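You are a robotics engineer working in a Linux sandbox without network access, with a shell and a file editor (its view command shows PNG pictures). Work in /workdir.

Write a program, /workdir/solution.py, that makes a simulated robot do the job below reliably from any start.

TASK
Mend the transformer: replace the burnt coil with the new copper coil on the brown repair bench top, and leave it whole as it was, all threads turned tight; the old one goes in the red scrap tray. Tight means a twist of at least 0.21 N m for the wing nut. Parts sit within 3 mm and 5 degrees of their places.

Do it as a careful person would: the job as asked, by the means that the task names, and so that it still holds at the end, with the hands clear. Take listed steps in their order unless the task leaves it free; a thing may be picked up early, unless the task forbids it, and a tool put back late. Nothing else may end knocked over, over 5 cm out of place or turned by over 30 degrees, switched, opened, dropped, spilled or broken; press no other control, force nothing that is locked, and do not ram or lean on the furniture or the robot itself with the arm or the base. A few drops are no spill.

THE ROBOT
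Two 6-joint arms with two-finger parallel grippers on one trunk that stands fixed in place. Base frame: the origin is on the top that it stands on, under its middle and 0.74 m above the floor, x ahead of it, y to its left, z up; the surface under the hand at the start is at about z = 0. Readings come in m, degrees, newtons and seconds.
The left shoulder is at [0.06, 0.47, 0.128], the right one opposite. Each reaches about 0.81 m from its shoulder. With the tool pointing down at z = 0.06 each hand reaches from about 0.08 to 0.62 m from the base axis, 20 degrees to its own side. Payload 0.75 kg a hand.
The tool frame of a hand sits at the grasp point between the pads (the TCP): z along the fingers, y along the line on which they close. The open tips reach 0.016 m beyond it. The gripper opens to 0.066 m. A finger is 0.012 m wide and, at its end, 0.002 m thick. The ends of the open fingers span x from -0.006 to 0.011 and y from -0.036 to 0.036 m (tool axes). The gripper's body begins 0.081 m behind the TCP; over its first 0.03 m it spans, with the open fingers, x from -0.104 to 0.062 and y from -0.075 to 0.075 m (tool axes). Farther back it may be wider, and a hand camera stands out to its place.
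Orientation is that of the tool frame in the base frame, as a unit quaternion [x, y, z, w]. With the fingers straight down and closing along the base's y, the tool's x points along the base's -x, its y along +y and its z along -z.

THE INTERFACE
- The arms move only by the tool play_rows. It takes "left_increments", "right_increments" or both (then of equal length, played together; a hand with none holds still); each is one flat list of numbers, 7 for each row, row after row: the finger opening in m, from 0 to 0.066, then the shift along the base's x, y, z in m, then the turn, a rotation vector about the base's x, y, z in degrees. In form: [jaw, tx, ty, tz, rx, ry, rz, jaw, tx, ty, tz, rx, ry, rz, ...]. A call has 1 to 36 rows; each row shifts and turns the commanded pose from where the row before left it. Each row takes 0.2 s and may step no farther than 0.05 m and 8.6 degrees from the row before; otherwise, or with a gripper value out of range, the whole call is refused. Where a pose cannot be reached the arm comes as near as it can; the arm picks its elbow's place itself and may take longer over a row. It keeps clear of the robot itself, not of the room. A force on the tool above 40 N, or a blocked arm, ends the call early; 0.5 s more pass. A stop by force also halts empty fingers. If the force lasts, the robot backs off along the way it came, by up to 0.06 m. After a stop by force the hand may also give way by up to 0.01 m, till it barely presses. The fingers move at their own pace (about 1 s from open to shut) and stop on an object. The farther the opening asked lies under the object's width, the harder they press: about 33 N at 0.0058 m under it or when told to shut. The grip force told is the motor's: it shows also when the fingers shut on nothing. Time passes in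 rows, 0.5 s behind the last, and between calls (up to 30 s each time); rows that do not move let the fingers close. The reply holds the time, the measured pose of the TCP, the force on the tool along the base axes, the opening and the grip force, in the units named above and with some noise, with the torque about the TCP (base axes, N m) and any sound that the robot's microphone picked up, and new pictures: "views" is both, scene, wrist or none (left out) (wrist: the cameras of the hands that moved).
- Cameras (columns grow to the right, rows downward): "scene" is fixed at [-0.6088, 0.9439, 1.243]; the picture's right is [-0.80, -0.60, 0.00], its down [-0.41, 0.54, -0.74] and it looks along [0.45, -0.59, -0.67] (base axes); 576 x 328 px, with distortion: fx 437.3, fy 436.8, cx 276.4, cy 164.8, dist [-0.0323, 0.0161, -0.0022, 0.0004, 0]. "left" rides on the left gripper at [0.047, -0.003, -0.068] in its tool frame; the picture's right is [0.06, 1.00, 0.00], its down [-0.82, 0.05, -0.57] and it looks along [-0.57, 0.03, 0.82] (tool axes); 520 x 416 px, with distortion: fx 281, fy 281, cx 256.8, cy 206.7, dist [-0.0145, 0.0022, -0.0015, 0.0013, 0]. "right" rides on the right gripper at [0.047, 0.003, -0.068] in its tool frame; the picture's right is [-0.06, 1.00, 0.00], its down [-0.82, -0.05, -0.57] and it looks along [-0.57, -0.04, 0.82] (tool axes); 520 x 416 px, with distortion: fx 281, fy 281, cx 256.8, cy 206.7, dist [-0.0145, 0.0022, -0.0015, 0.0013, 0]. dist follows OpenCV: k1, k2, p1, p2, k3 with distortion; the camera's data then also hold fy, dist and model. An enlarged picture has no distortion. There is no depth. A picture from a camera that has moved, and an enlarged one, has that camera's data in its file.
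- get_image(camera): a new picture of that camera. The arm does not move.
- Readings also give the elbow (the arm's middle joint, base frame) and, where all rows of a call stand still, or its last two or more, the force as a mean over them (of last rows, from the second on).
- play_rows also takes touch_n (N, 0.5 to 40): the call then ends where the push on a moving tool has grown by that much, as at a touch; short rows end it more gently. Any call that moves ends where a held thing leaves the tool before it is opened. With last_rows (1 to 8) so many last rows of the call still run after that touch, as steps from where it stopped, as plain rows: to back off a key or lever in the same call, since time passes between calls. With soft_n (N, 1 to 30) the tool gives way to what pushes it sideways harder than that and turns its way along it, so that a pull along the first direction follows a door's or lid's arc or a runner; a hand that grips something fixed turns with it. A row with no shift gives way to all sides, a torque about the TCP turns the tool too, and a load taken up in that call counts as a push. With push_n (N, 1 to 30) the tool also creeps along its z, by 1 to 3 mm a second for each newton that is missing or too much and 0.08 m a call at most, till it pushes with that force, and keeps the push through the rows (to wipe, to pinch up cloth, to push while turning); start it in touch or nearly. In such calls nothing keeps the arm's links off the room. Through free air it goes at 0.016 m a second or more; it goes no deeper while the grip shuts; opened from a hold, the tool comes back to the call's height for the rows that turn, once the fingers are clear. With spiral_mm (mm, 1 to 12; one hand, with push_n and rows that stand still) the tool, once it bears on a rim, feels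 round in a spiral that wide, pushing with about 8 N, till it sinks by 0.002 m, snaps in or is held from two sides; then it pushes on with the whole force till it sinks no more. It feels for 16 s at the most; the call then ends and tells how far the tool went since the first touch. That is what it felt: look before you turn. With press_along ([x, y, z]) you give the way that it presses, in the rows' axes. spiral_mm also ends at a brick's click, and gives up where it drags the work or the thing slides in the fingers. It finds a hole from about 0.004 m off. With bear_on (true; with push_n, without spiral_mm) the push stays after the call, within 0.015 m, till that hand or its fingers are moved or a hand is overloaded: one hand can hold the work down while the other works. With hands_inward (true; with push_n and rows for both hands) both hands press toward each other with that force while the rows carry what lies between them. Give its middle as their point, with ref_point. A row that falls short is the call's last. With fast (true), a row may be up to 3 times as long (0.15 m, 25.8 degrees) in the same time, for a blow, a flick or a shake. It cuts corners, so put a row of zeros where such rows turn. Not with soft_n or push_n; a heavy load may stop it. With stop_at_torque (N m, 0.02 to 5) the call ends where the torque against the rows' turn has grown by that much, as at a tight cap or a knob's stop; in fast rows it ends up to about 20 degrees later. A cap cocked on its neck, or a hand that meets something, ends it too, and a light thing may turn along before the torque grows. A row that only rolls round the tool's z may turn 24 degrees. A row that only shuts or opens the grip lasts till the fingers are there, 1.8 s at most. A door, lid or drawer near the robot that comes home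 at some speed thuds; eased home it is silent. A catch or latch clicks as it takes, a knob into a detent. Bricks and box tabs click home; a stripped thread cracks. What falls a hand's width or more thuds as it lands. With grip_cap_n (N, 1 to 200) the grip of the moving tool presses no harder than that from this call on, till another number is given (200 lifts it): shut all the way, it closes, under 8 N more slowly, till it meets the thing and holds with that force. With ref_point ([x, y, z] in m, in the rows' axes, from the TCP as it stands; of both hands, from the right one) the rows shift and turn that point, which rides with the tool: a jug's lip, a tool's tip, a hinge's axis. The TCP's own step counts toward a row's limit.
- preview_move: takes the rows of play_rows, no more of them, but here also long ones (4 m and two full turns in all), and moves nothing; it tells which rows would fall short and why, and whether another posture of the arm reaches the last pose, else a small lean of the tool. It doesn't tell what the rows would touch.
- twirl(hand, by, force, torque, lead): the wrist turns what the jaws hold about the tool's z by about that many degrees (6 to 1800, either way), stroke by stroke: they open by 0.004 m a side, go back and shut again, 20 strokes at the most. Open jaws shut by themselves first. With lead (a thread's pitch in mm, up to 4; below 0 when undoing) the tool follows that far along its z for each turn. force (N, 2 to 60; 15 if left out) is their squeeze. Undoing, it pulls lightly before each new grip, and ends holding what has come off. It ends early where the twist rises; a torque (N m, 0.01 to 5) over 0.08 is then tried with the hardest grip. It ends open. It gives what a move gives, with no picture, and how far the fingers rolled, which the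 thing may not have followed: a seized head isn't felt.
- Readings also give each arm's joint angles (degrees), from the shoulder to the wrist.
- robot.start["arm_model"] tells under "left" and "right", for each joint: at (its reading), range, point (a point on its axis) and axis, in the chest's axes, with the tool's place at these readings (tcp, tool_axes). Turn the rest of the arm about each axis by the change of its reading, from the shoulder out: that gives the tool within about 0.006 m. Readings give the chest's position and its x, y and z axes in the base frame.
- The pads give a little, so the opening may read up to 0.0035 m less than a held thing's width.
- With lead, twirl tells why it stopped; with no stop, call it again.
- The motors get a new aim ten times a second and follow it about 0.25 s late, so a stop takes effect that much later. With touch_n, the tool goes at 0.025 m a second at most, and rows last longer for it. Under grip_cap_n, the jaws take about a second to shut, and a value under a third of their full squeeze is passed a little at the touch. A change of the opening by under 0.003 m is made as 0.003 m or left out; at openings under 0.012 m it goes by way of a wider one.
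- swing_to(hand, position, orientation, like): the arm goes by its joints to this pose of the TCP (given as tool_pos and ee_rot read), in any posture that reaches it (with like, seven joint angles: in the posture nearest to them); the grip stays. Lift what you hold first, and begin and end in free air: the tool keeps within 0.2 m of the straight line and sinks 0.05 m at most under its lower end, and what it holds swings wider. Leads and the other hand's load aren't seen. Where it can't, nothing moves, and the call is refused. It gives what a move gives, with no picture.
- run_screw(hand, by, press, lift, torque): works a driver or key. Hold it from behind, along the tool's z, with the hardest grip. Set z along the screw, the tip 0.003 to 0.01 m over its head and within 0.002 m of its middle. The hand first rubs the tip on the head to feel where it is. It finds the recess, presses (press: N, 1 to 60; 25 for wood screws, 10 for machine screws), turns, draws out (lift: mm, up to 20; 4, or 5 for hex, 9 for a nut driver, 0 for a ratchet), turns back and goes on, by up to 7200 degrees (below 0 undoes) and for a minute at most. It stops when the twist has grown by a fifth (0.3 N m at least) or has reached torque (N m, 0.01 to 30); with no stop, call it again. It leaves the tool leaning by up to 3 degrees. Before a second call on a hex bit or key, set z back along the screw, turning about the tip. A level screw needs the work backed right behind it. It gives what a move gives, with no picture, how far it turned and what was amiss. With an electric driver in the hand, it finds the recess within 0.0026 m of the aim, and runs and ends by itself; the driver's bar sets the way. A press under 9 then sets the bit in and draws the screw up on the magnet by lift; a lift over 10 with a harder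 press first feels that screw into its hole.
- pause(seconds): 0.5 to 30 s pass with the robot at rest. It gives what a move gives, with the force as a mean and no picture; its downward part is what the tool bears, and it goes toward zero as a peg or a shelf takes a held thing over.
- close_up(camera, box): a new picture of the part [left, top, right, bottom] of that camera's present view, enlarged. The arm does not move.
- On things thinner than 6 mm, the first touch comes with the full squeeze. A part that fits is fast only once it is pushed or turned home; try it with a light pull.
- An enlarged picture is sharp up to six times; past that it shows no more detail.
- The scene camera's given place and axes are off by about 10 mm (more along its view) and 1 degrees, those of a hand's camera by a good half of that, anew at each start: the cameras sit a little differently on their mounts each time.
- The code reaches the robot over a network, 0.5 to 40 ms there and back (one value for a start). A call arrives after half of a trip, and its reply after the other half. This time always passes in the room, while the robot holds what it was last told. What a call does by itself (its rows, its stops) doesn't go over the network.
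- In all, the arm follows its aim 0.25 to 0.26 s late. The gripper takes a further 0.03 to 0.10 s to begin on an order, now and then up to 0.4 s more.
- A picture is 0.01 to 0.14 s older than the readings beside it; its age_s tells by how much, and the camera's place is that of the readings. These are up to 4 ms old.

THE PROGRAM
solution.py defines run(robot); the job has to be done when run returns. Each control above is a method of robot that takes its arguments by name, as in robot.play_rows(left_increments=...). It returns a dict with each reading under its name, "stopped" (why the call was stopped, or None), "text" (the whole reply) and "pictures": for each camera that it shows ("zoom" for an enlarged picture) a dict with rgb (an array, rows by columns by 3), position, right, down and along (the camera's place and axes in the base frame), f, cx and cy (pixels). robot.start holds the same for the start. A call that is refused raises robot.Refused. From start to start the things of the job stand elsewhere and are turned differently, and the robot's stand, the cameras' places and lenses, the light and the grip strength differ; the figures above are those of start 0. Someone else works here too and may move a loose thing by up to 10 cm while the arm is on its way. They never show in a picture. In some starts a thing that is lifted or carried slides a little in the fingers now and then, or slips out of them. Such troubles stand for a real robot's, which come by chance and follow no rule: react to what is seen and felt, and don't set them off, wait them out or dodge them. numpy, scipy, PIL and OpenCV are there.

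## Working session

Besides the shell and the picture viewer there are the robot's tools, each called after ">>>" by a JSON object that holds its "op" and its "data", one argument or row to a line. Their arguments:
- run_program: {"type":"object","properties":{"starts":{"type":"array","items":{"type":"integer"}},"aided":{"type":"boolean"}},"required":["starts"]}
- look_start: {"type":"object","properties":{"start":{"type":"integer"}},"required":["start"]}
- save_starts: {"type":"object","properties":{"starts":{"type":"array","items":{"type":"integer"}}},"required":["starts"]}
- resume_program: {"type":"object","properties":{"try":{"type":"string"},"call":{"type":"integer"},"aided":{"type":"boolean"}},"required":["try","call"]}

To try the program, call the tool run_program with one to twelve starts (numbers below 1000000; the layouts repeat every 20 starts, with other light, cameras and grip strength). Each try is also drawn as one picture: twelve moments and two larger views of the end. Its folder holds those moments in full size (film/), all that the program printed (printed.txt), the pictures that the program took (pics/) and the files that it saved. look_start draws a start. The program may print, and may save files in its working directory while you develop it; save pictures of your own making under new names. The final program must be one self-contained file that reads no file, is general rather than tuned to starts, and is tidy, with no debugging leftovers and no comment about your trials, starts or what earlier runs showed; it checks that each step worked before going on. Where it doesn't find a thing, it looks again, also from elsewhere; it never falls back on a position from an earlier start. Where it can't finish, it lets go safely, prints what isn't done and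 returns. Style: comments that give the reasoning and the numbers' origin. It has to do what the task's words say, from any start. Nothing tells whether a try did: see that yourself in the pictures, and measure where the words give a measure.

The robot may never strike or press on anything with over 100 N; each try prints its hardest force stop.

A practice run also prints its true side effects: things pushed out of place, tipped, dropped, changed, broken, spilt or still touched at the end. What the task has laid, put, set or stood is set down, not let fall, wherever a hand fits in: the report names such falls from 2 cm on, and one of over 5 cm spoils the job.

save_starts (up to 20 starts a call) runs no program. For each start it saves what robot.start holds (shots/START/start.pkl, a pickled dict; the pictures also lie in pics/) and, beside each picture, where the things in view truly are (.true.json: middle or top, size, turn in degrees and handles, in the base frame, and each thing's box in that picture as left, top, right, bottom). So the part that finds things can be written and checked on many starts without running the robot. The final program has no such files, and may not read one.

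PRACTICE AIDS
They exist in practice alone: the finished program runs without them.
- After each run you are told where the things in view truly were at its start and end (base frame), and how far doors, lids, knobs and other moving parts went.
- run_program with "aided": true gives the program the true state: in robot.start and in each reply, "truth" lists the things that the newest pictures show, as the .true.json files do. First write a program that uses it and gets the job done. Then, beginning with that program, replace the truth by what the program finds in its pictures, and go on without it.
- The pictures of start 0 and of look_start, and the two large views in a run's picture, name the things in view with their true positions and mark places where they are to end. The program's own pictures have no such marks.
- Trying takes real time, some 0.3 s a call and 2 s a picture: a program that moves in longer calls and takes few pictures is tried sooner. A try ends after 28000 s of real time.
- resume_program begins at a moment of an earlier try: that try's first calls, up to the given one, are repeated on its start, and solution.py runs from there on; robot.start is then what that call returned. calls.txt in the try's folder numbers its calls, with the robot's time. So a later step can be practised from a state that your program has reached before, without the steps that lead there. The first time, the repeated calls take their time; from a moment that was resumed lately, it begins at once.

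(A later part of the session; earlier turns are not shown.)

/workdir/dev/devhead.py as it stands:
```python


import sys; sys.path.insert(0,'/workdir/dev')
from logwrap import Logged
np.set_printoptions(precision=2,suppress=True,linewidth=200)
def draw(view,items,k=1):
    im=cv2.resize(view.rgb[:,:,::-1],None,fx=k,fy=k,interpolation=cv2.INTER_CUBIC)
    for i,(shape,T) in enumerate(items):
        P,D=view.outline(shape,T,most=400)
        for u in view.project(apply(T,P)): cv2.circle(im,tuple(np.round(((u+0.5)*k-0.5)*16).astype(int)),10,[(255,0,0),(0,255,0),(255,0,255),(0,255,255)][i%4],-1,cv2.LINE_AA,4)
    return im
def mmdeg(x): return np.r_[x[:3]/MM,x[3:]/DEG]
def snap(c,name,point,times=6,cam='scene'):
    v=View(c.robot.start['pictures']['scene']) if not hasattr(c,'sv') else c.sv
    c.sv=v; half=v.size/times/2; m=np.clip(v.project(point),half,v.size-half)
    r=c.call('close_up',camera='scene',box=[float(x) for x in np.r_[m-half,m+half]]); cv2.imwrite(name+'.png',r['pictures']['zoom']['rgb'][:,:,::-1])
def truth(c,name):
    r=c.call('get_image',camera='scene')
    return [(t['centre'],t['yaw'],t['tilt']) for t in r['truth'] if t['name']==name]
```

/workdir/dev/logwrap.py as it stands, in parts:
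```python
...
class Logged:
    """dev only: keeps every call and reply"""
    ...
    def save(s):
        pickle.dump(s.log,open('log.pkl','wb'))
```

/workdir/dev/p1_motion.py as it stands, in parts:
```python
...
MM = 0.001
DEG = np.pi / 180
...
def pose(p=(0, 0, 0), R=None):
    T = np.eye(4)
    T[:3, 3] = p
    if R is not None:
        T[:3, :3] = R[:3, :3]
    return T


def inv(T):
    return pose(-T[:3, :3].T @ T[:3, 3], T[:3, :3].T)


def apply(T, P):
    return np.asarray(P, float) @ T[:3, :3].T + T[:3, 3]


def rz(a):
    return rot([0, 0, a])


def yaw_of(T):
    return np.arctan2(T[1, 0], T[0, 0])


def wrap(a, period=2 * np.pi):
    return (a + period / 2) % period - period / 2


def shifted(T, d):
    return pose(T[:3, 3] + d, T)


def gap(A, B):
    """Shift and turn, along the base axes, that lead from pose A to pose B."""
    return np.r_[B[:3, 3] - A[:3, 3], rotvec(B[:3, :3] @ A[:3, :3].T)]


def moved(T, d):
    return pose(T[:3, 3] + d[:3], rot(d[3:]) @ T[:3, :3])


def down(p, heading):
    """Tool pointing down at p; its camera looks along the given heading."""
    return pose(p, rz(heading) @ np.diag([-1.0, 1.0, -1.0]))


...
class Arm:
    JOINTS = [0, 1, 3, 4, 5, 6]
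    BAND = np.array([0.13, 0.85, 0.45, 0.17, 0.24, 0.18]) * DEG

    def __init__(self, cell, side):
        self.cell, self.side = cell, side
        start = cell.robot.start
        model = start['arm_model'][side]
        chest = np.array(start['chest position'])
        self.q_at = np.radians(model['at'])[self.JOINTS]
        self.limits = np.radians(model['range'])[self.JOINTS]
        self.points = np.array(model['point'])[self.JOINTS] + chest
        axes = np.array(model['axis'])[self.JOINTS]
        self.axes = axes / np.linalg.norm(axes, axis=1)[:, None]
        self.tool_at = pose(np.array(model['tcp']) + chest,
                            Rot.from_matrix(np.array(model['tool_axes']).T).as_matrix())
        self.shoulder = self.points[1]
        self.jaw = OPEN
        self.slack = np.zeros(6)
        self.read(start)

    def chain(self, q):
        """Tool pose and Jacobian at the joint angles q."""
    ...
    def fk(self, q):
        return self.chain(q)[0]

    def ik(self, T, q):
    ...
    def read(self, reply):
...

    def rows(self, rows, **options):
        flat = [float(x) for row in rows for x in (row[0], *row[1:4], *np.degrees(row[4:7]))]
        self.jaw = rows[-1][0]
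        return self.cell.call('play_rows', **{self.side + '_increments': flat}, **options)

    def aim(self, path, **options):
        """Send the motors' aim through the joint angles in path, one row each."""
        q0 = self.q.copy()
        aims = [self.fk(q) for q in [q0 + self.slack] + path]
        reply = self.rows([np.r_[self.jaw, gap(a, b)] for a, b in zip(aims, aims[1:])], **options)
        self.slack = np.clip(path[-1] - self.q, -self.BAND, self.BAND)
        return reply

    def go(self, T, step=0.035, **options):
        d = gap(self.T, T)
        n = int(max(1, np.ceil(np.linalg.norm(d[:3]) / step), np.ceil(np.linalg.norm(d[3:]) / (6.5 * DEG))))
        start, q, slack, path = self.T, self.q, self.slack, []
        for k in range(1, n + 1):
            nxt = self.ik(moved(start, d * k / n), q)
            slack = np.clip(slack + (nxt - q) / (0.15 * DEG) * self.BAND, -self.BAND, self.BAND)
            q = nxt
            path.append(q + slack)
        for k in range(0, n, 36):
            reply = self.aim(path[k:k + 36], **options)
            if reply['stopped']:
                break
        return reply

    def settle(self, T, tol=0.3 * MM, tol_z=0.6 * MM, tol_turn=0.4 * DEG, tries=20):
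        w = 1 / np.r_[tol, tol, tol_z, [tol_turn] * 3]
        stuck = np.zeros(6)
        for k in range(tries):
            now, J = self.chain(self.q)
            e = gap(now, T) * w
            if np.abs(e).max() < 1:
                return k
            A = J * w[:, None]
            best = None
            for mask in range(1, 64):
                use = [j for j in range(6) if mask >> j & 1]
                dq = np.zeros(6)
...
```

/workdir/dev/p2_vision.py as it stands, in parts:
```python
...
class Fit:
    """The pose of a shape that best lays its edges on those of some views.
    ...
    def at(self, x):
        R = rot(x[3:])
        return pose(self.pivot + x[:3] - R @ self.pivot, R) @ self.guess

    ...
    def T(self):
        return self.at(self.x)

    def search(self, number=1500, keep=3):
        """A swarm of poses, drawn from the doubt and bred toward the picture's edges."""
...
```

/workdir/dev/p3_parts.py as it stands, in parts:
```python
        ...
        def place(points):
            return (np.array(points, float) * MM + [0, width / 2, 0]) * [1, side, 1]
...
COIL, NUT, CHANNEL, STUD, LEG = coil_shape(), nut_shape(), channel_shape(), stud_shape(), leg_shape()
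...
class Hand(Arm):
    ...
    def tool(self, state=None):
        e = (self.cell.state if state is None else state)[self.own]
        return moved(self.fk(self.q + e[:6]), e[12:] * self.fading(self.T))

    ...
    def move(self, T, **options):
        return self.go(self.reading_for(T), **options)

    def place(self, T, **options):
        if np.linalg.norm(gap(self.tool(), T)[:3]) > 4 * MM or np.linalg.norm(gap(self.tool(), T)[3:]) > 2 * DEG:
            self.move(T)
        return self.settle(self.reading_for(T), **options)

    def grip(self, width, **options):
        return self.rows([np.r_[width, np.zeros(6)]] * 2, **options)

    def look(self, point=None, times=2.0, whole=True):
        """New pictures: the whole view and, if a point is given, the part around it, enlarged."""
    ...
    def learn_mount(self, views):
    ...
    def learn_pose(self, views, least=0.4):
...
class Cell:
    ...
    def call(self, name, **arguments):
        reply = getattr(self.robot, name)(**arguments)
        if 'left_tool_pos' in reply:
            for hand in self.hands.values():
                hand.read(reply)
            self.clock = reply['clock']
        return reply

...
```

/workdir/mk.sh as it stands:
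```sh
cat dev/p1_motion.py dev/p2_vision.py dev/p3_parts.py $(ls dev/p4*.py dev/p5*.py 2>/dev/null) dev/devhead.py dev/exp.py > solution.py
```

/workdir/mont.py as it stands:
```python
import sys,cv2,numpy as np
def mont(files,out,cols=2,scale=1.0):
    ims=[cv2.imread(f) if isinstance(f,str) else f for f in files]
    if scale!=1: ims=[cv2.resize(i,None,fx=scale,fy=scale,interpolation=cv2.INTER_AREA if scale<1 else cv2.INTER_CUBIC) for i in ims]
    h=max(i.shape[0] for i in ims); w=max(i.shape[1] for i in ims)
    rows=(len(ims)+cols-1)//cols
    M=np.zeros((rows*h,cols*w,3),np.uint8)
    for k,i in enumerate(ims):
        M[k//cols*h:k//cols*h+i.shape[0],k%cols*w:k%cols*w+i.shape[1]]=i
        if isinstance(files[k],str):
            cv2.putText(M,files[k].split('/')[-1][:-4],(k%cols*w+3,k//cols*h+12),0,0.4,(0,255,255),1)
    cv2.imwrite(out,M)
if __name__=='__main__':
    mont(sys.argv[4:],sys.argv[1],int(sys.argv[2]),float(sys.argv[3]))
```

>>> {"op": "run_program", "data": {
  "starts": [3]
}}

```text
start 3: the program ran to its end; ended at 81 s after 58 calls; force stops 0; side effects: none; picture: runs/010_start3/film.png
truly, at the start (base frame, m): copper coil middle [0.155, 0.015, 0.056], turned -90.0 degrees; copper coil middle [0.052, -0.159, 0.03], turned -130.0 degrees; copper coil middle [0.155, -0.095, 0.056], turned -90.0 degrees; laminated bar middle [0.155, -0.04, 0.088], turned -90.0 degrees; clamp channel middle [0.155, -0.04, 0.093], turned -90.0 degrees; wing nut middle [0.155, 0.046, 0.107], turned -90.0 degrees; wing nut middle [0.155, -0.126, 0.107], turned -90.0 degrees; burnt coil middle [0.155, -0.04, 0.056], turned -90.0 degrees; red scrap tray top [0.185, 0.235, 0.004], turned -90.0 degrees; leaflet middle [0.406, -0.135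, 0.133], turned -106.0 degrees; red scrap tray middle [0.185, 0.235, 0.015], turned -90.0 degrees; transformer core middle [0.155, -0.04, 0.057], turned -90.0 degrees
truly, at the end (base frame, m): copper coil middle [0.155, 0.015, 0.056], turned -90.0 degrees; copper coil middle [0.052, -0.159, 0.03], turned -130.0 degrees; copper coil middle [0.155, -0.095, 0.056], turned -90.0 degrees; laminated bar middle [0.155, -0.04, 0.088], turned -90.0 degrees; clamp channel middle [0.155, -0.04, 0.093], turned -90.0 degrees; wing nut middle [0.155, 0.046, 0.107], turned -90.0 degrees; wing nut middle [0.155, -0.126, 0.107], turned -90.0 degrees; burnt coil middle [0.155, -0.04, 0.056], turned -90.0 degrees; red scrap tray top [0.185, 0.235, 0.004], turned -90.0 degrees; transformer core middle [0.155, -0.04, 0.057], turned -90.0 degrees; leaflet middle [0.406, -0.135, 0.133], turned -106.0 degrees; red scrap tray middle [0.185, 0.235, 0.015], turned -90.0 degrees
{'stopped': None, 'text': 'every row is in reach', 'every row is in reach': '', 'pictures': {}}
start centre [-0.06 -0.16 -0.46 -0.03  0.22 -0.15] band [ 0.1  -0.99  0.4   0.17  0.21  0.2 ]
8.3 [ 0.59  0.39 -5.69 -1.61  0.95 -0.63] None
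swing centre [ 0.12 -0.67 -0.61  0.15  0.35  0.04] band [-0.01 -0.61  0.3   0.29  0.27 -0.01]
16.5 [-0.8  -2.3  -7.3  -1.15  0.71  0.46] None
swing centre [-0.23 -0.77 -0.2   0.15 -0.06 -0.16] band [ 0.03 -0.63  0.33  0.31  0.24  0.08]
25.8 [ 0.68  0.69 -6.48 -1.16  0.61 -0.28] None
swing centre [-0.01 -0.77 -0.19 -0.05 -0.1  -0.01] band [ 0.18 -0.57  0.17  0.21  0.4   0.28]
rolled by rows centre [ 0.21 -0.6  -0.36 -0.03 -0.01  0.3 ] band [ 0.02 -0.69  0.41  0.23  0.19 -0.  ]
[-0.11 -1.1   0.5  -0.04  0.09  0.18] [1.2 0.1 5.5]
.0], [0.0, 1.0, 0.0], [0.0, 0.0, 1.0]]
stopped in row 7 (right hand): the force on the tool changed by as much as was asked; the commanded pose now lies on the row's line, as far along as the tool got stopped in row 7 (right hand): the force on the tool changed by as much as was asked; the commanded pose now lies on the row's line, as far along as the tool got [ 200.29 -250.     16.2 ] [-1.6 -4.1 -0.9] ['stopped', 'text', 'clock', 'chest position', 'chest axes', 'stopped in row 7 (right hand)', 'pictures']
[ 200.39 -250.01   16.3 ] [-1.85 -3.67 -0.63]
after touch centre [ 0.26 -0.26  0.08 -0.17  0.03  0.2 ] band [ 0.13 -0.75  0.45  0.43  0.14  0.05]
[ 202.1  -248.01   30.51]
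59.7 None [ 202.21 -248.2    21.2 ] [0.29 0.67 5.29] ['stopped', 'text', 'clock', 'chest position', 'chest axes', 'pictures']
[ 201.98 -248.41   20.9 ] [0.82 0.24 5.03]
after push centre [-0.06 -0.82 -0.3  -0.11  0.24  0.07] band [ 0.14 -0.85  0.33  0.12  0.34  0.17]
[ 201.59 -250.1    31.49]
72.4 None [ 201.59 -249.71   16.1 ] [ 0.51 -1.05 10.84] ['stopped', 'text', 'clock', 'chest position', 'chest axes', 'pictures']
[ 201.5 -249.8   16.1] [ 1.29 -0.47  0.71]
after push centre [-0.03 -0.24 -0.21  0.04 -0.46 -0.08] band [ 0.12 -0.75  0.43  0.15  0.18  0.22]
```

```bash
cd /workdir; python3 - <<'EOF'
s=open('dev/p1_motion.py').read()
a=s.index("    def rows(self"); b=s.index("    def go(self")
s=s[:a]+'''    def rows(self, rows, **options):
        """Play rows of (opening, shift, turn in radians) and keep track of the commanded pose."""
        flat = [float(x) for row in rows for x in (row[0], *row[1:4], *np.degrees(row[4:7]))]
        reply = self.cell.call('play_rows', **{self.side + '_increments': flat}, **options)
        self.jaw = rows[-1][0]
        start = self.command
        for row in rows:
            self.command = moved(self.command, row[1:])
        way = gap(start, self.command)
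        if 'push_n' in options:
            way[:3] = start[:3, 2]
        if reply['stopped'] or 'push_n' in options:
            # The command then lies on the rows' line, as far along as the tool got.
            got = gap(start, self.T)
            for part in (slice(0, 3), slice(3, 6)):
                size = np.linalg.norm(way[part])
                way[part] *= got[part] @ way[part] / size ** 2 if size > 1e-3 else 0
            if reply['stopped'] and np.any([row[4:] for row in rows]) and abs(got[3:] @ start[:3, 2]) > 10 * DEG:
                way[3:] = start[:3, 2] * (got[3:] @ start[:3, 2])
            self.command = moved(start, way)
        self.note_slack()
        return reply

    def note_slack(self):
        lead = self.ik(self.command, self.q) - self.q
        self.slack = np.clip(lead - self.sag, -self.BAND, self.BAND)
        self.sag = lead - self.slack

    def swing(self, T):
        self.cell.call('swing_to', hand=self.side, position=[float(x) for x in T[:3, 3]],
                       orientation=[float(x) for x in Rot.from_matrix(T[:3, :3]).as_quat()])
        self.command, self.sag = T, self.SAG
        self.note_slack()

    def aim(self, path, **options):
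        """Send the motors' aim through the joint angles in path, one row each."""
        aims = [self.command] + [self.fk(q + self.sag) for q in path]
        return self.rows([np.r_[self.jaw, gap(a, b)] for a, b in zip(aims, aims[1:])], **options)

    def roll_rows(self, angle, step, jaw):
        """Rows that turn the last joint alone; a positive angle is counter-clockwise from above."""
        n = int(np.ceil(abs(angle) / step - 1e-6))
        return [np.r_[jaw, 0, 0, 0, -self.command[:3, 2] * angle / n]] * n

'''+s[b:]
s=s.replace("""        self.read(start)
""","""        self.read(start)
        self.command, self.sag = self.T, np.zeros(6)
""").replace("""0.24, 0.18]) * DEG
""","""0.24, 0.18]) * DEG
    SAG = np.array([0, -0.7, -0.3, 0, 0, 0]) * DEG
""")
open('dev/p1_motion.py','w').write(s)
EOF
cat > dev/exp.py <<'EOF'

def run(robot):
    core=[t for t in robot.start['truth'] if t['name']=='clamp channel'][0]['centre']
    robot=Logged(robot); c=Cell(robot); c.core_guess=pose([core[0]+0.005,core[1]-0.005,0],rz(-np.pi/2))
    try:
        for s,sg in (('left',1),('right',-1)):
            a=c.hands[s]; a.go(shifted(a.T,[-0.03,0,0.03])); a.swing(down([0.2,sg*0.3,0.3],-sg*np.pi/2))
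        a=c.hands['right']; H=np.pi/2
        nutp=lambda z: apply(c.core(),[0.086,0,z])
        a.move(down(nutp(0.22),H))
        vs=a.look(); vs+=a.look(apply(a.tool(),[0,0.04,0]),2,False)+a.look(apply(a.tool(),[0,-0.04,0]),2,False)
        f=a.learn_mount(vs); f=a.learn_pose(vs); print('pose',f.match,mmdeg(f.x))
        for h in (80,-80):
            a.move(down(nutp(0.16),H+h*DEG)); f=a.learn_pose(a.look()); print('pose',f.match,mmdeg(f.x))
        a.jaw=0.043
        nut=c.nuts[1]; N=nut.seat
        def seen(name):
            nonlocal N
            vs=a.look(apply(c.core()@N,[0,0,0.008]),3); f=a.learn_pose(vs)
            g=Fit(NUT,vs[1:],c.core()@N,[0.3*MM,0.3*MM,1.5*MM,0.3*DEG,0.3*DEG,10*DEG]).search()
            M=inv(c.core())@g.T; N=at(86,0,M[2,3]/MM,yaw_of(M)); nut.fitted=N
            cv2.imwrite(name+'.png',draw(vs[1],[(NUT,g.T)]))
            print(name,'t',c.clock,'fit %.2f %.2f'%(f.match,g.match),'nut',M[:3,3]/MM,yaw_of(M)/DEG,'tool',mmdeg(gap(c.core()@down([0.086,0,0],yaw_of(inv(c.core())@a.tool())+np.pi),a.tool())))
        def over(dz):
            return c.core()@down([0.086,0,N[2,3]+dz],np.pi/2+wrap(yaw_of(N),np.pi))
        a.place(over(0.04)); seen('n0')
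        a.place(over(0.0185)); seen('n1'); a.place(over(0.0185))
        a.grip(0.025)
        for k in range(10):
            a.rows(a.roll_rows(2*DEG,2*DEG,0.025)); print('q7 %.1f'%(a.q[5]/DEG),a.torque[2],a.width,end=' | ')
        a.rows(a.roll_rows(160*DEG,23*DEG,0.025)); print(a.torque[2],a.width)
        a.rows([np.r_[0.043,np.zeros(6)]]+a.roll_rows(-180*DEG,23*DEG,0.043)); seen('n2')
        for k in range(7):
            a.place(over(0.0165),tol=0.5*MM,tol_z=1*MM,tol_turn=0.7*DEG)
            for j in range(4):
                r=a.rows([np.r_[0.025,np.zeros(6)]]+a.roll_rows(180*DEG,23*DEG,0.025)); w=a.width; tq=a.torque[2]
                r2=a.rows([np.r_[0.043,np.zeros(6)]]+a.roll_rows(-180*DEG,23*DEG,0.043)); print('   ',w,tq,r['stopped'],r2['stopped'],mmdeg(gap(over(0.0165),a.tool())))
            N=shifted(N,[0,0,0.002]); seen('n%d'%(k+3))
            if N[2,3]>0.1105: break
        pickle.dump((c.state,c.doubt,c.core_guess),open('state.pkl','wb'))
    finally:
        robot.save()
import pickle
EOF
sh mk.sh
```

```text
(no output)
```

>>> {"op": "run_program", "data": {
  "starts": [3],
  "aided": true
}}

```text
start 3: the program ran to its end; ended at 216 s after 144 calls; force stops 0; side effects: none; picture: runs/011_start3/film.png
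truly, at the start (base frame, m): copper coil middle [0.155, 0.015, 0.056], turned -90.0 degrees; copper coil middle [0.052, -0.159, 0.03], turned -130.0 degrees; copper coil middle [0.155, -0.095, 0.056], turned -90.0 degrees; laminated bar middle [0.155, -0.04, 0.088], turned -90.0 degrees; clamp channel middle [0.155, -0.04, 0.093], turned -90.0 degrees; wing nut middle [0.155, 0.046, 0.107], turned -90.0 degrees; wing nut middle [0.155, -0.126, 0.107], turned -90.0 degrees; burnt coil middle [0.155, -0.04, 0.056], turned -90.0 degrees; red scrap tray top [0.185, 0.235, 0.004], turned -90.0 degrees; leaflet middle [0.406, -0.135, 0.133], turned -106.0 degrees; red scrap tray middle [0.185, 0.235, 0.015], turned -90.0 degrees; transformer core middle [0.155, -0.04, 0.057], turned -90.0 degrees
truly, at the end (base frame, m): copper coil middle [0.156, -0.006, 0.056], turned -97.0 degrees; copper coil middle [0.052, -0.159, 0.03], turned -130.0 degrees; copper coil middle [0.144, -0.116, 0.056], turned -96.0 degrees; laminated bar middle [0.15, -0.061, 0.088], turned -96.0 degrees; clamp channel middle [0.151, -0.06, 0.094], turned -96.0 degrees; wing nut middle [0.16, 0.025, 0.107], turned -96.0 degrees; wing nut middle [0.141, -0.146, 0.109], turned -35.0 degrees; burnt coil middle [0.15, -0.061, 0.056], turned -96.0 degrees; red scrap tray top [0.185, 0.235, 0.004], turned -90.0 degrees; transformer core middle [0.15, -0.061, 0.057], turned -96.0 degrees; leaflet middle [0.406, -0.135, 0.133], turned -106.0 degrees; red scrap tray middle [0.185, 0.235, 0.015], turned -90.0 degrees
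 0.74 0.60 nut [ 85.96  -0.37 100.1 ] -0.027313292777065536 tool [ -0.55  -0.27 139.12  -0.18  -0.04  -0.  ]
n1 t 45.1 fit 0.71 0.60 nut [ 86.    -0.49 100.04] -0.14785693257488053 tool [ -0.25  -1.02 118.15   0.04   0.23   0.  ]
q7 72.1 -0.21 0.0313 | q7 69.8 -0.16 0.0313 | q7 68.3 -0.15 0.0313 | q7 65.3 -0.06 0.0313 | q7 64.2 -0.16 0.0313 | q7 61.6 -0.09 0.0313 | q7 59.9 -0.17 0.0313 | q7 57.7 -0.11 0.0313 | q7 55.3 -0.08 0.0313 | q7 53.7 -0.09 0.0313 | -0.01 0.0313
n2 t 66.6 fit 0.73 0.61 nut [ 86.01  -0.49 100.41] -0.5578664340885195 tool [ -1.2    1.06 120.01   0.16  -0.12  -0.  ]
    0.031 -0.09 None None [-18.55   0.32  -3.82  -0.68   2.15   2.06]
    0.0209 -0.33 None None [-14.89   1.31  -4.61  -0.16   1.73   2.64]
    0.0235 -0.23 None None [-10.34  -0.82  -4.01  -0.58   1.26   1.92]
    0.0235 -0.24 None None [-10.83  -1.    -5.31  -0.87   1.35   2.06]
n3 t 102.8 fit 0.22 0.08 nut [ 85.89   0.09 102.76] 13.15834653230723 tool [-10.82  -1.21 111.61  -0.9    1.35   0.01]
    0.0249 -0.46 None None [-1.28  0.61  0.27  0.24 -0.09  0.84]
    0.0244 -0.44 None None [-1.78  0.3  -0.33  0.23  0.05  0.75]
    0.0241 -0.47 None None [-0.18  0.59 -1.36  0.04 -0.16  0.8 ]
    0.0246 -0.42 None None [-3.89  0.8  -1.01  0.18  0.15  1.16]
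n4 t 133.8 fit 0.17 0.07 nut [ 85.81  -0.04 103.36] 32.199064833874615 tool [ -3.88   0.59 118.26   0.18   0.16   0.  ]
    0.0246 0.03 None None [-1.35  0.55  5.43  1.44 -0.17  0.93]
    0.0246 0.01 None None [-1.97  0.06  6.83  1.26 -0.04  0.83]
    0.0246 0.03 None None [-1.95  0.67  7.23  1.53 -0.13  0.86]
    0.0246 0.03 None None [-1.46  0.17  7.14  1.44 -0.06  0.66]
n5 t 160.3 fit 0.19 0.08 nut [ 85.9   -0.32 105.21] 31.5836602630152 tool [ -1.45  -0.05 127.01   1.44  -0.05   0.01]
    0.0246 -0.03 None None [ 1.11  1.95  6.03  0.72 -0.46  0.66]
    0.0246 -0.01 None None [ 6.    6.22  8.43  2.   -1.28  2.08]
    0.0249 0.0 None None [ 4.42  1.24  6.67  0.83 -0.94  1.23]
    0.0261 -0.21 None None [16.32 -1.51  7.37  0.49 -2.61  1.24]
n6 t 187.6 fit 0.40 0.04 nut [ 86.02  -0.05 108.03] 42.19328138843051 tool [ 16.33  -1.74 129.08   0.51  -2.6   -0.03]
    0.0249 0.05 None None [ 1.17  1.4   0.55 -0.37 -0.37  0.8 ]
    0.0249 0.03 None None [ 0.89  2.13 -0.33 -0.4  -0.16  0.47]
    0.0249 0.02 None None [ 0.78  1.43 -0.84 -0.57 -0.11  0.46]
    0.0249 0.0 None None [ 0.96  0.92 -0.67 -0.77 -0.13  0.58]
n7 t 215.9 fit 0.18 0.04 nut [ 85.98   0.18 112.33] 35.41202375935314 tool [  0.97   0.69 123.86  -0.78  -0.13   0.  ]
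```

```bash
cd /workdir; R=$(ls -d runs/* | tail -1); head -22 $R/printed.txt; python3 mont.py pics/a.png 4 0.7 $R/n[2-9].png
```

```text
pose 0.7601844563944068 [-1.06  3.8  -2.84 -0.96 -2.08  2.22]
pose 0.7435756207605769 [ 0.22  1.62  1.11  0.02  0.25 -0.16]
pose 0.7619798479944824 [-0.84  0.19  0.65 -0.26 -0.1   0.11]
n0 t 24.6 fit 0.74 0.60 nut [ 85.96  -0.37 100.1 ] -0.027313292777065536 tool [ -0.55  -0.27 139.12  -0.18  -0.04  -0.  ]
n1 t 45.1 fit 0.71 0.60 nut [ 86.    -0.49 100.04] -0.14785693257488053 tool [ -0.25  -1.02 118.15   0.04   0.23   0.  ]
q7 72.1 -0.21 0.0313 | q7 69.8 -0.16 0.0313 | q7 68.3 -0.15 0.0313 | q7 65.3 -0.06 0.0313 | q7 64.2 -0.16 0.0313 | q7 61.6 -0.09 0.0313 | q7 59.9 -0.17 0.0313 | q7 57.7 -0.11 0.0313 | q7 55.3 -0.08 0.0313 | q7 53.7 -0.09 0.0313 | -0.01 0.0313
n2 t 66.6 fit 0.73 0.61 nut [ 86.01  -0.49 100.41] -0.5578664340885195 tool [ -1.2    1.06 120.01   0.16  -0.12  -0.  ]
    0.031 -0.09 None None [-18.55   0.32  -3.82  -0.68   2.15   2.06]
    0.0209 -0.33 None None [-14.89   1.31  -4.61  -0.16   1.73   2.64]
    0.0235 -0.23 None None [-10.34  -0.82  -4.01  -0.58   1.26   1.92]
    0.0235 -0.24 None None [-10.83  -1.    -5.31  -0.87   1.35   2.06]
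n3 t 102.8 fit 0.22 0.08 nut [ 85.89   0.09 102.76] 13.15834653230723 tool [-10.82  -1.21 111.61  -0.9    1.35   0.01]
    0.0249 -0.46 None None [-1.28  0.61  0.27  0.24 -0.09  0.84]
    0.0244 -0.44 None None [-1.78  0.3  -0.33  0.23  0.05  0.75]
    0.0241 -0.47 None None [-0.18  0.59 -1.36  0.04 -0.16  0.8 ]
    0.0246 -0.42 None None [-3.89  0.8  -1.01  0.18  0.15  1.16]
n4 t 133.8 fit 0.17 0.07 nut [ 85.81  -0.04 103.36] 32.199064833874615 tool [ -3.88   0.59 118.26   0.18   0.16   0.  ]
    0.0246 0.03 None None [-1.35  0.55  5.43  1.44 -0.17  0.93]
    0.0246 0.01 None None [-1.97  0.06  6.83  1.26 -0.04  0.83]
    0.0246 0.03 None None [-1.95  0.67  7.23  1.53 -0.13  0.86]
    0.0246 0.03 None None [-1.46  0.17  7.14  1.44 -0.06  0.66]
n5 t 160.3 fit 0.19 0.08 nut [ 85.9   -0.32 105.21] 31.5836602630152 tool [ -1.45  -0.05 127.01   1.44  -0.05   0.01]
```

View /workdir/pics/a.png

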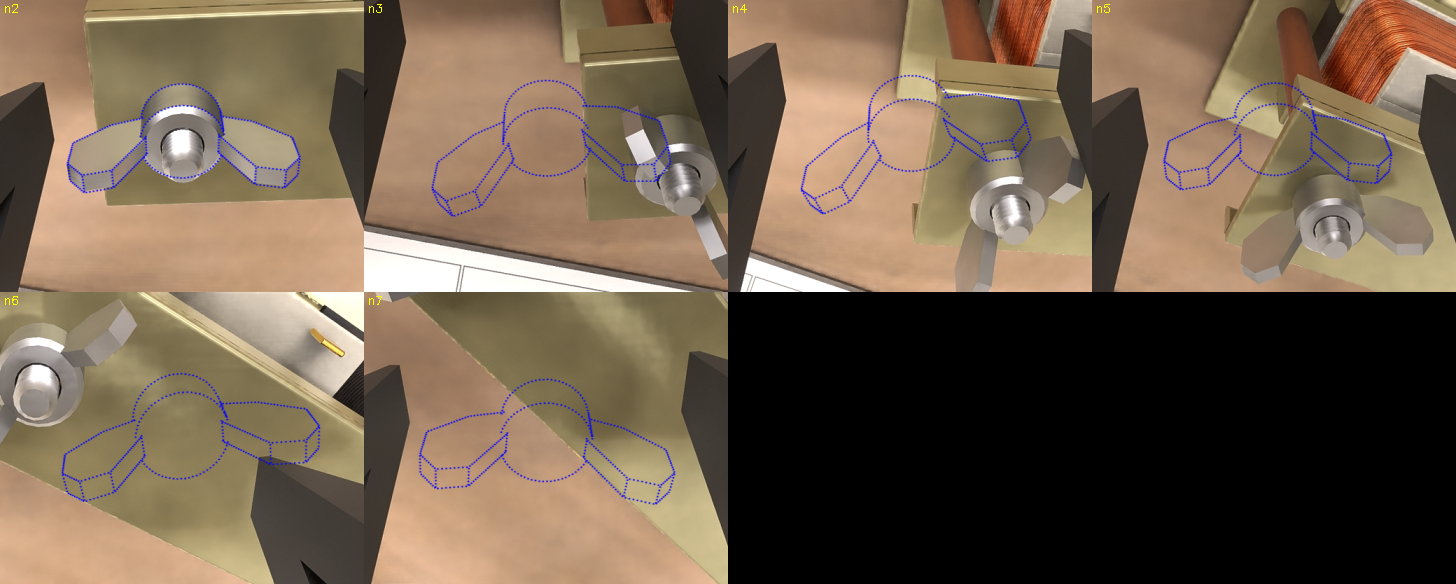

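```bash
cd /workdir; ls; ls runs; cat dev/p1_motion.py
```

```text
dev
mk.sh
mont.py
pics
runs
shots
solution.py
start0
002_start1
003_start3
004_start3
005_start13
005_start3
006_start3
007_start3
008_start17
008_start3
009_start3
010_start3
011_start3
import numpy as np
import cv2
from scipy.spatial import ConvexHull
from scipy.spatial.transform import Rotation as Rot

MM = 0.001
DEG = np.pi / 180
OPEN = 0.066


class Failed(Exception):
    """A step could not be made to work."""


# ---------------------------------------------------------------- poses

def rot(v):
    return cv2.Rodrigues(np.asarray(v, float).reshape(3))[0]


def rotvec(R):
    return Rot.from_matrix(R[:3, :3]).as_rotvec()


def pose(p=(0, 0, 0), R=None):
    T = np.eye(4)
    T[:3, 3] = p
    if R is not None:
        T[:3, :3] = R[:3, :3]
    return T


def inv(T):
    return pose(-T[:3, :3].T @ T[:3, 3], T[:3, :3].T)


def apply(T, P):
    return np.asarray(P, float) @ T[:3, :3].T + T[:3, 3]


def rz(a):
    return rot([0, 0, a])


def yaw_of(T):
    return np.arctan2(T[1, 0], T[0, 0])


def wrap(a, period=2 * np.pi):
    return (a + period / 2) % period - period / 2


def shifted(T, d):
    return pose(T[:3, 3] + d, T)


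def gap(A, B):
    """Shift and turn, along the base axes, that lead from pose A to pose B."""
    return np.r_[B[:3, 3] - A[:3, 3], rotvec(B[:3, :3] @ A[:3, :3].T)]


def moved(T, d):
    return pose(T[:3, 3] + d[:3], rot(d[3:]) @ T[:3, :3])


def down(p, heading):
    """Tool pointing down at p; its camera looks along the given heading."""
    return pose(p, rz(heading) @ np.diag([-1.0, 1.0, -1.0]))


# ---------------------------------------------------------------- arms

class Arm:
    JOINTS = [0, 1, 3, 4, 5, 6]
    BAND = np.array([0.13, 0.85, 0.45, 0.17, 0.24, 0.18]) * DEG
    SAG = np.array([0, -0.7, -0.3, 0, 0, 0]) * DEG

    def __init__(self, cell, side):
        self.cell, self.side = cell, side
        start = cell.robot.start
        model = start['arm_model'][side]
        chest = np.array(start['chest position'])
        self.q_at = np.radians(model['at'])[self.JOINTS]
        self.limits = np.radians(model['range'])[self.JOINTS]
        self.points = np.array(model['point'])[self.JOINTS] + chest
        axes = np.array(model['axis'])[self.JOINTS]
        self.axes = axes / np.linalg.norm(axes, axis=1)[:, None]
        self.tool_at = pose(np.array(model['tcp']) + chest,
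                            Rot.from_matrix(np.array(model['tool_axes']).T).as_matrix())
        self.shoulder = self.points[1]
        self.jaw = OPEN
        self.slack = np.zeros(6)
        self.read(start)
        self.command, self.sag = self.T, np.zeros(6)

    def chain(self, q):
        """Tool pose and Jacobian at the joint angles q."""
        T = np.eye(4)
        points, axes = np.empty((6, 3)), np.empty((6, 3))
        for j in range(6):
            points[j], axes[j] = apply(T, self.points[j]), T[:3, :3] @ self.axes[j]
            R = rot(self.axes[j] * (q[j] - self.q_at[j]))
            T = T @ pose(self.points[j] - R @ self.points[j], R)
        T = T @ self.tool_at
        return T, np.vstack([np.cross(axes, T[:3, 3] - points).T, axes.T])

    def fk(self, q):
        return self.chain(q)[0]

    def ik(self, T, q):
        q = q.copy()
        for _ in range(40):
            now, J = self.chain(q)
            e = gap(now, T)
            if np.abs(e).max() < 1e-6:
                break
            step = np.linalg.solve(J.T @ J + 1e-5 * np.eye(6), J.T @ e)
            q += step * min(1.0, 0.3 / np.abs(step).max())
        return q

    def read(self, reply):
        s = self.side
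        q = np.radians(reply[s + '_joint angles'])[self.JOINTS]
        told = pose(reply[s + '_tool_pos'], Rot.from_quat(reply[s + '_ee_rot']).as_matrix())
        T, J = self.chain(q)
        w = np.r_[[1 / (0.1 * MM)] * 3, [1 / (0.12 * DEG)] * 3]
        A = np.vstack([J * w[:, None], np.eye(6) / (0.1 * DEG)])
        self.q = q + np.linalg.lstsq(A, np.r_[gap(T, told) * w, np.zeros(6)], rcond=None)[0]
        self.T = self.fk(self.q)
        self.force = np.array(reply.get(s + '_mean force', reply[s + '_wrist_force']))
        self.torque = np.array(reply[s + '_torque'])
        self.width = reply[s + '_grip_width']
        self.squeeze = reply[s + '_gripper_force']

    def rows(self, rows, **options):
        """Play rows of (opening, shift, turn in radians) and keep track of the commanded pose."""
        flat = [float(x) for row in rows for x in (row[0], *row[1:4], *np.degrees(row[4:7]))]
        reply = self.cell.call('play_rows', **{self.side + '_increments': flat}, **options)
        self.jaw = rows[-1][0]
        start = self.command
        for row in rows:
            self.command = moved(self.command, row[1:])
        way = gap(start, self.command)
        if 'push_n' in options:
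            way[:3] = start[:3, 2]
        if reply['stopped'] or 'push_n' in options:
            # The command then lies on the rows' line, as far along as the tool got.
            got = gap(start, self.T)
            for part in (slice(0, 3), slice(3, 6)):
                size = np.linalg.norm(way[part])
                way[part] *= got[part] @ way[part] / size ** 2 if size > 1e-3 else 0
            if reply['stopped'] and np.any([row[4:] for row in rows]) and abs(got[3:] @ start[:3, 2]) > 10 * DEG:
                way[3:] = start[:3, 2] * (got[3:] @ start[:3, 2])
            self.command = moved(start, way)
        self.note_slack()
        return reply

    def note_slack(self):
        lead = self.ik(self.command, self.q) - self.q
        self.slack = np.clip(lead - self.sag, -self.BAND, self.BAND)
        self.sag = lead - self.slack

    def swing(self, T):
        self.cell.call('swing_to', hand=self.side, position=[float(x) for x in T[:3, 3]],
                       orientation=[float(x) for x in Rot.from_matrix(T[:3, :3]).as_quat()])
        self.command, self.sag = T, self.SAG
        self.note_slack()

    def aim(self, path, **options):
        """Send the motors' aim through the joint angles in path, one row each."""
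        aims = [self.command] + [self.fk(q + self.sag) for q in path]
        return self.rows([np.r_[self.jaw, gap(a, b)] for a, b in zip(aims, aims[1:])], **options)

    def roll_rows(self, angle, step, jaw):
        """Rows that turn the last joint alone; a positive angle is counter-clockwise from above."""
        n = int(np.ceil(abs(angle) / step - 1e-6))
        return [np.r_[jaw, 0, 0, 0, -self.command[:3, 2] * angle / n]] * n

    def go(self, T, step=0.035, **options):
        d = gap(self.T, T)
        n = int(max(1, np.ceil(np.linalg.norm(d[:3]) / step), np.ceil(np.linalg.norm(d[3:]) / (6.5 * DEG))))
        start, q, slack, path = self.T, self.q, self.slack, []
        for k in range(1, n + 1):
            nxt = self.ik(moved(start, d * k / n), q)
            slack = np.clip(slack + (nxt - q) / (0.15 * DEG) * self.BAND, -self.BAND, self.BAND)
            q = nxt
            path.append(q + slack)
        for k in range(0, n, 36):
            reply = self.aim(path[k:k + 36], **options)
            if reply['stopped']:
                break
        return reply

    def settle(self, T, tol=0.3 * MM, tol_z=0.6 * MM, tol_turn=0.4 * DEG, tries=20):
        w = 1 / np.r_[tol, tol, tol_z, [tol_turn] * 3]
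        stuck = np.zeros(6)
        for k in range(tries):
            now, J = self.chain(self.q)
            e = gap(now, T) * w
            if np.abs(e).max() < 1:
                return k
            A = J * w[:, None]
            best = None
            for mask in range(1, 64):
                use = [j for j in range(6) if mask >> j & 1]
                dq = np.zeros(6)
                dq[use] = np.linalg.lstsq(A[:, use], e, rcond=None)[0]
                travel = np.abs(np.sign(dq) * self.BAND - self.slack)[use]
                risk = (0.04 * DEG + 0.12 * travel) * np.linalg.norm(A[:, use], axis=0)
                cost = np.sum((e - A @ dq) ** 2) + 0.3 * np.sum(risk ** 2)
                if best is None or cost < best[0]:
                    best = cost, dq
            dq = best[1]
            way = np.sign(dq)
            lead = np.where(way != 0, way * self.BAND, self.slack * 0.7)
            before = self.q.copy()
            push = before + 0.8 * dq + lead + way * 0.1 * self.BAND * (stuck * way > 0)
            self.aim([push, push])
            stuck = way * ((self.q - before) * way < 0.25 * np.abs(dq))
        return -1
```

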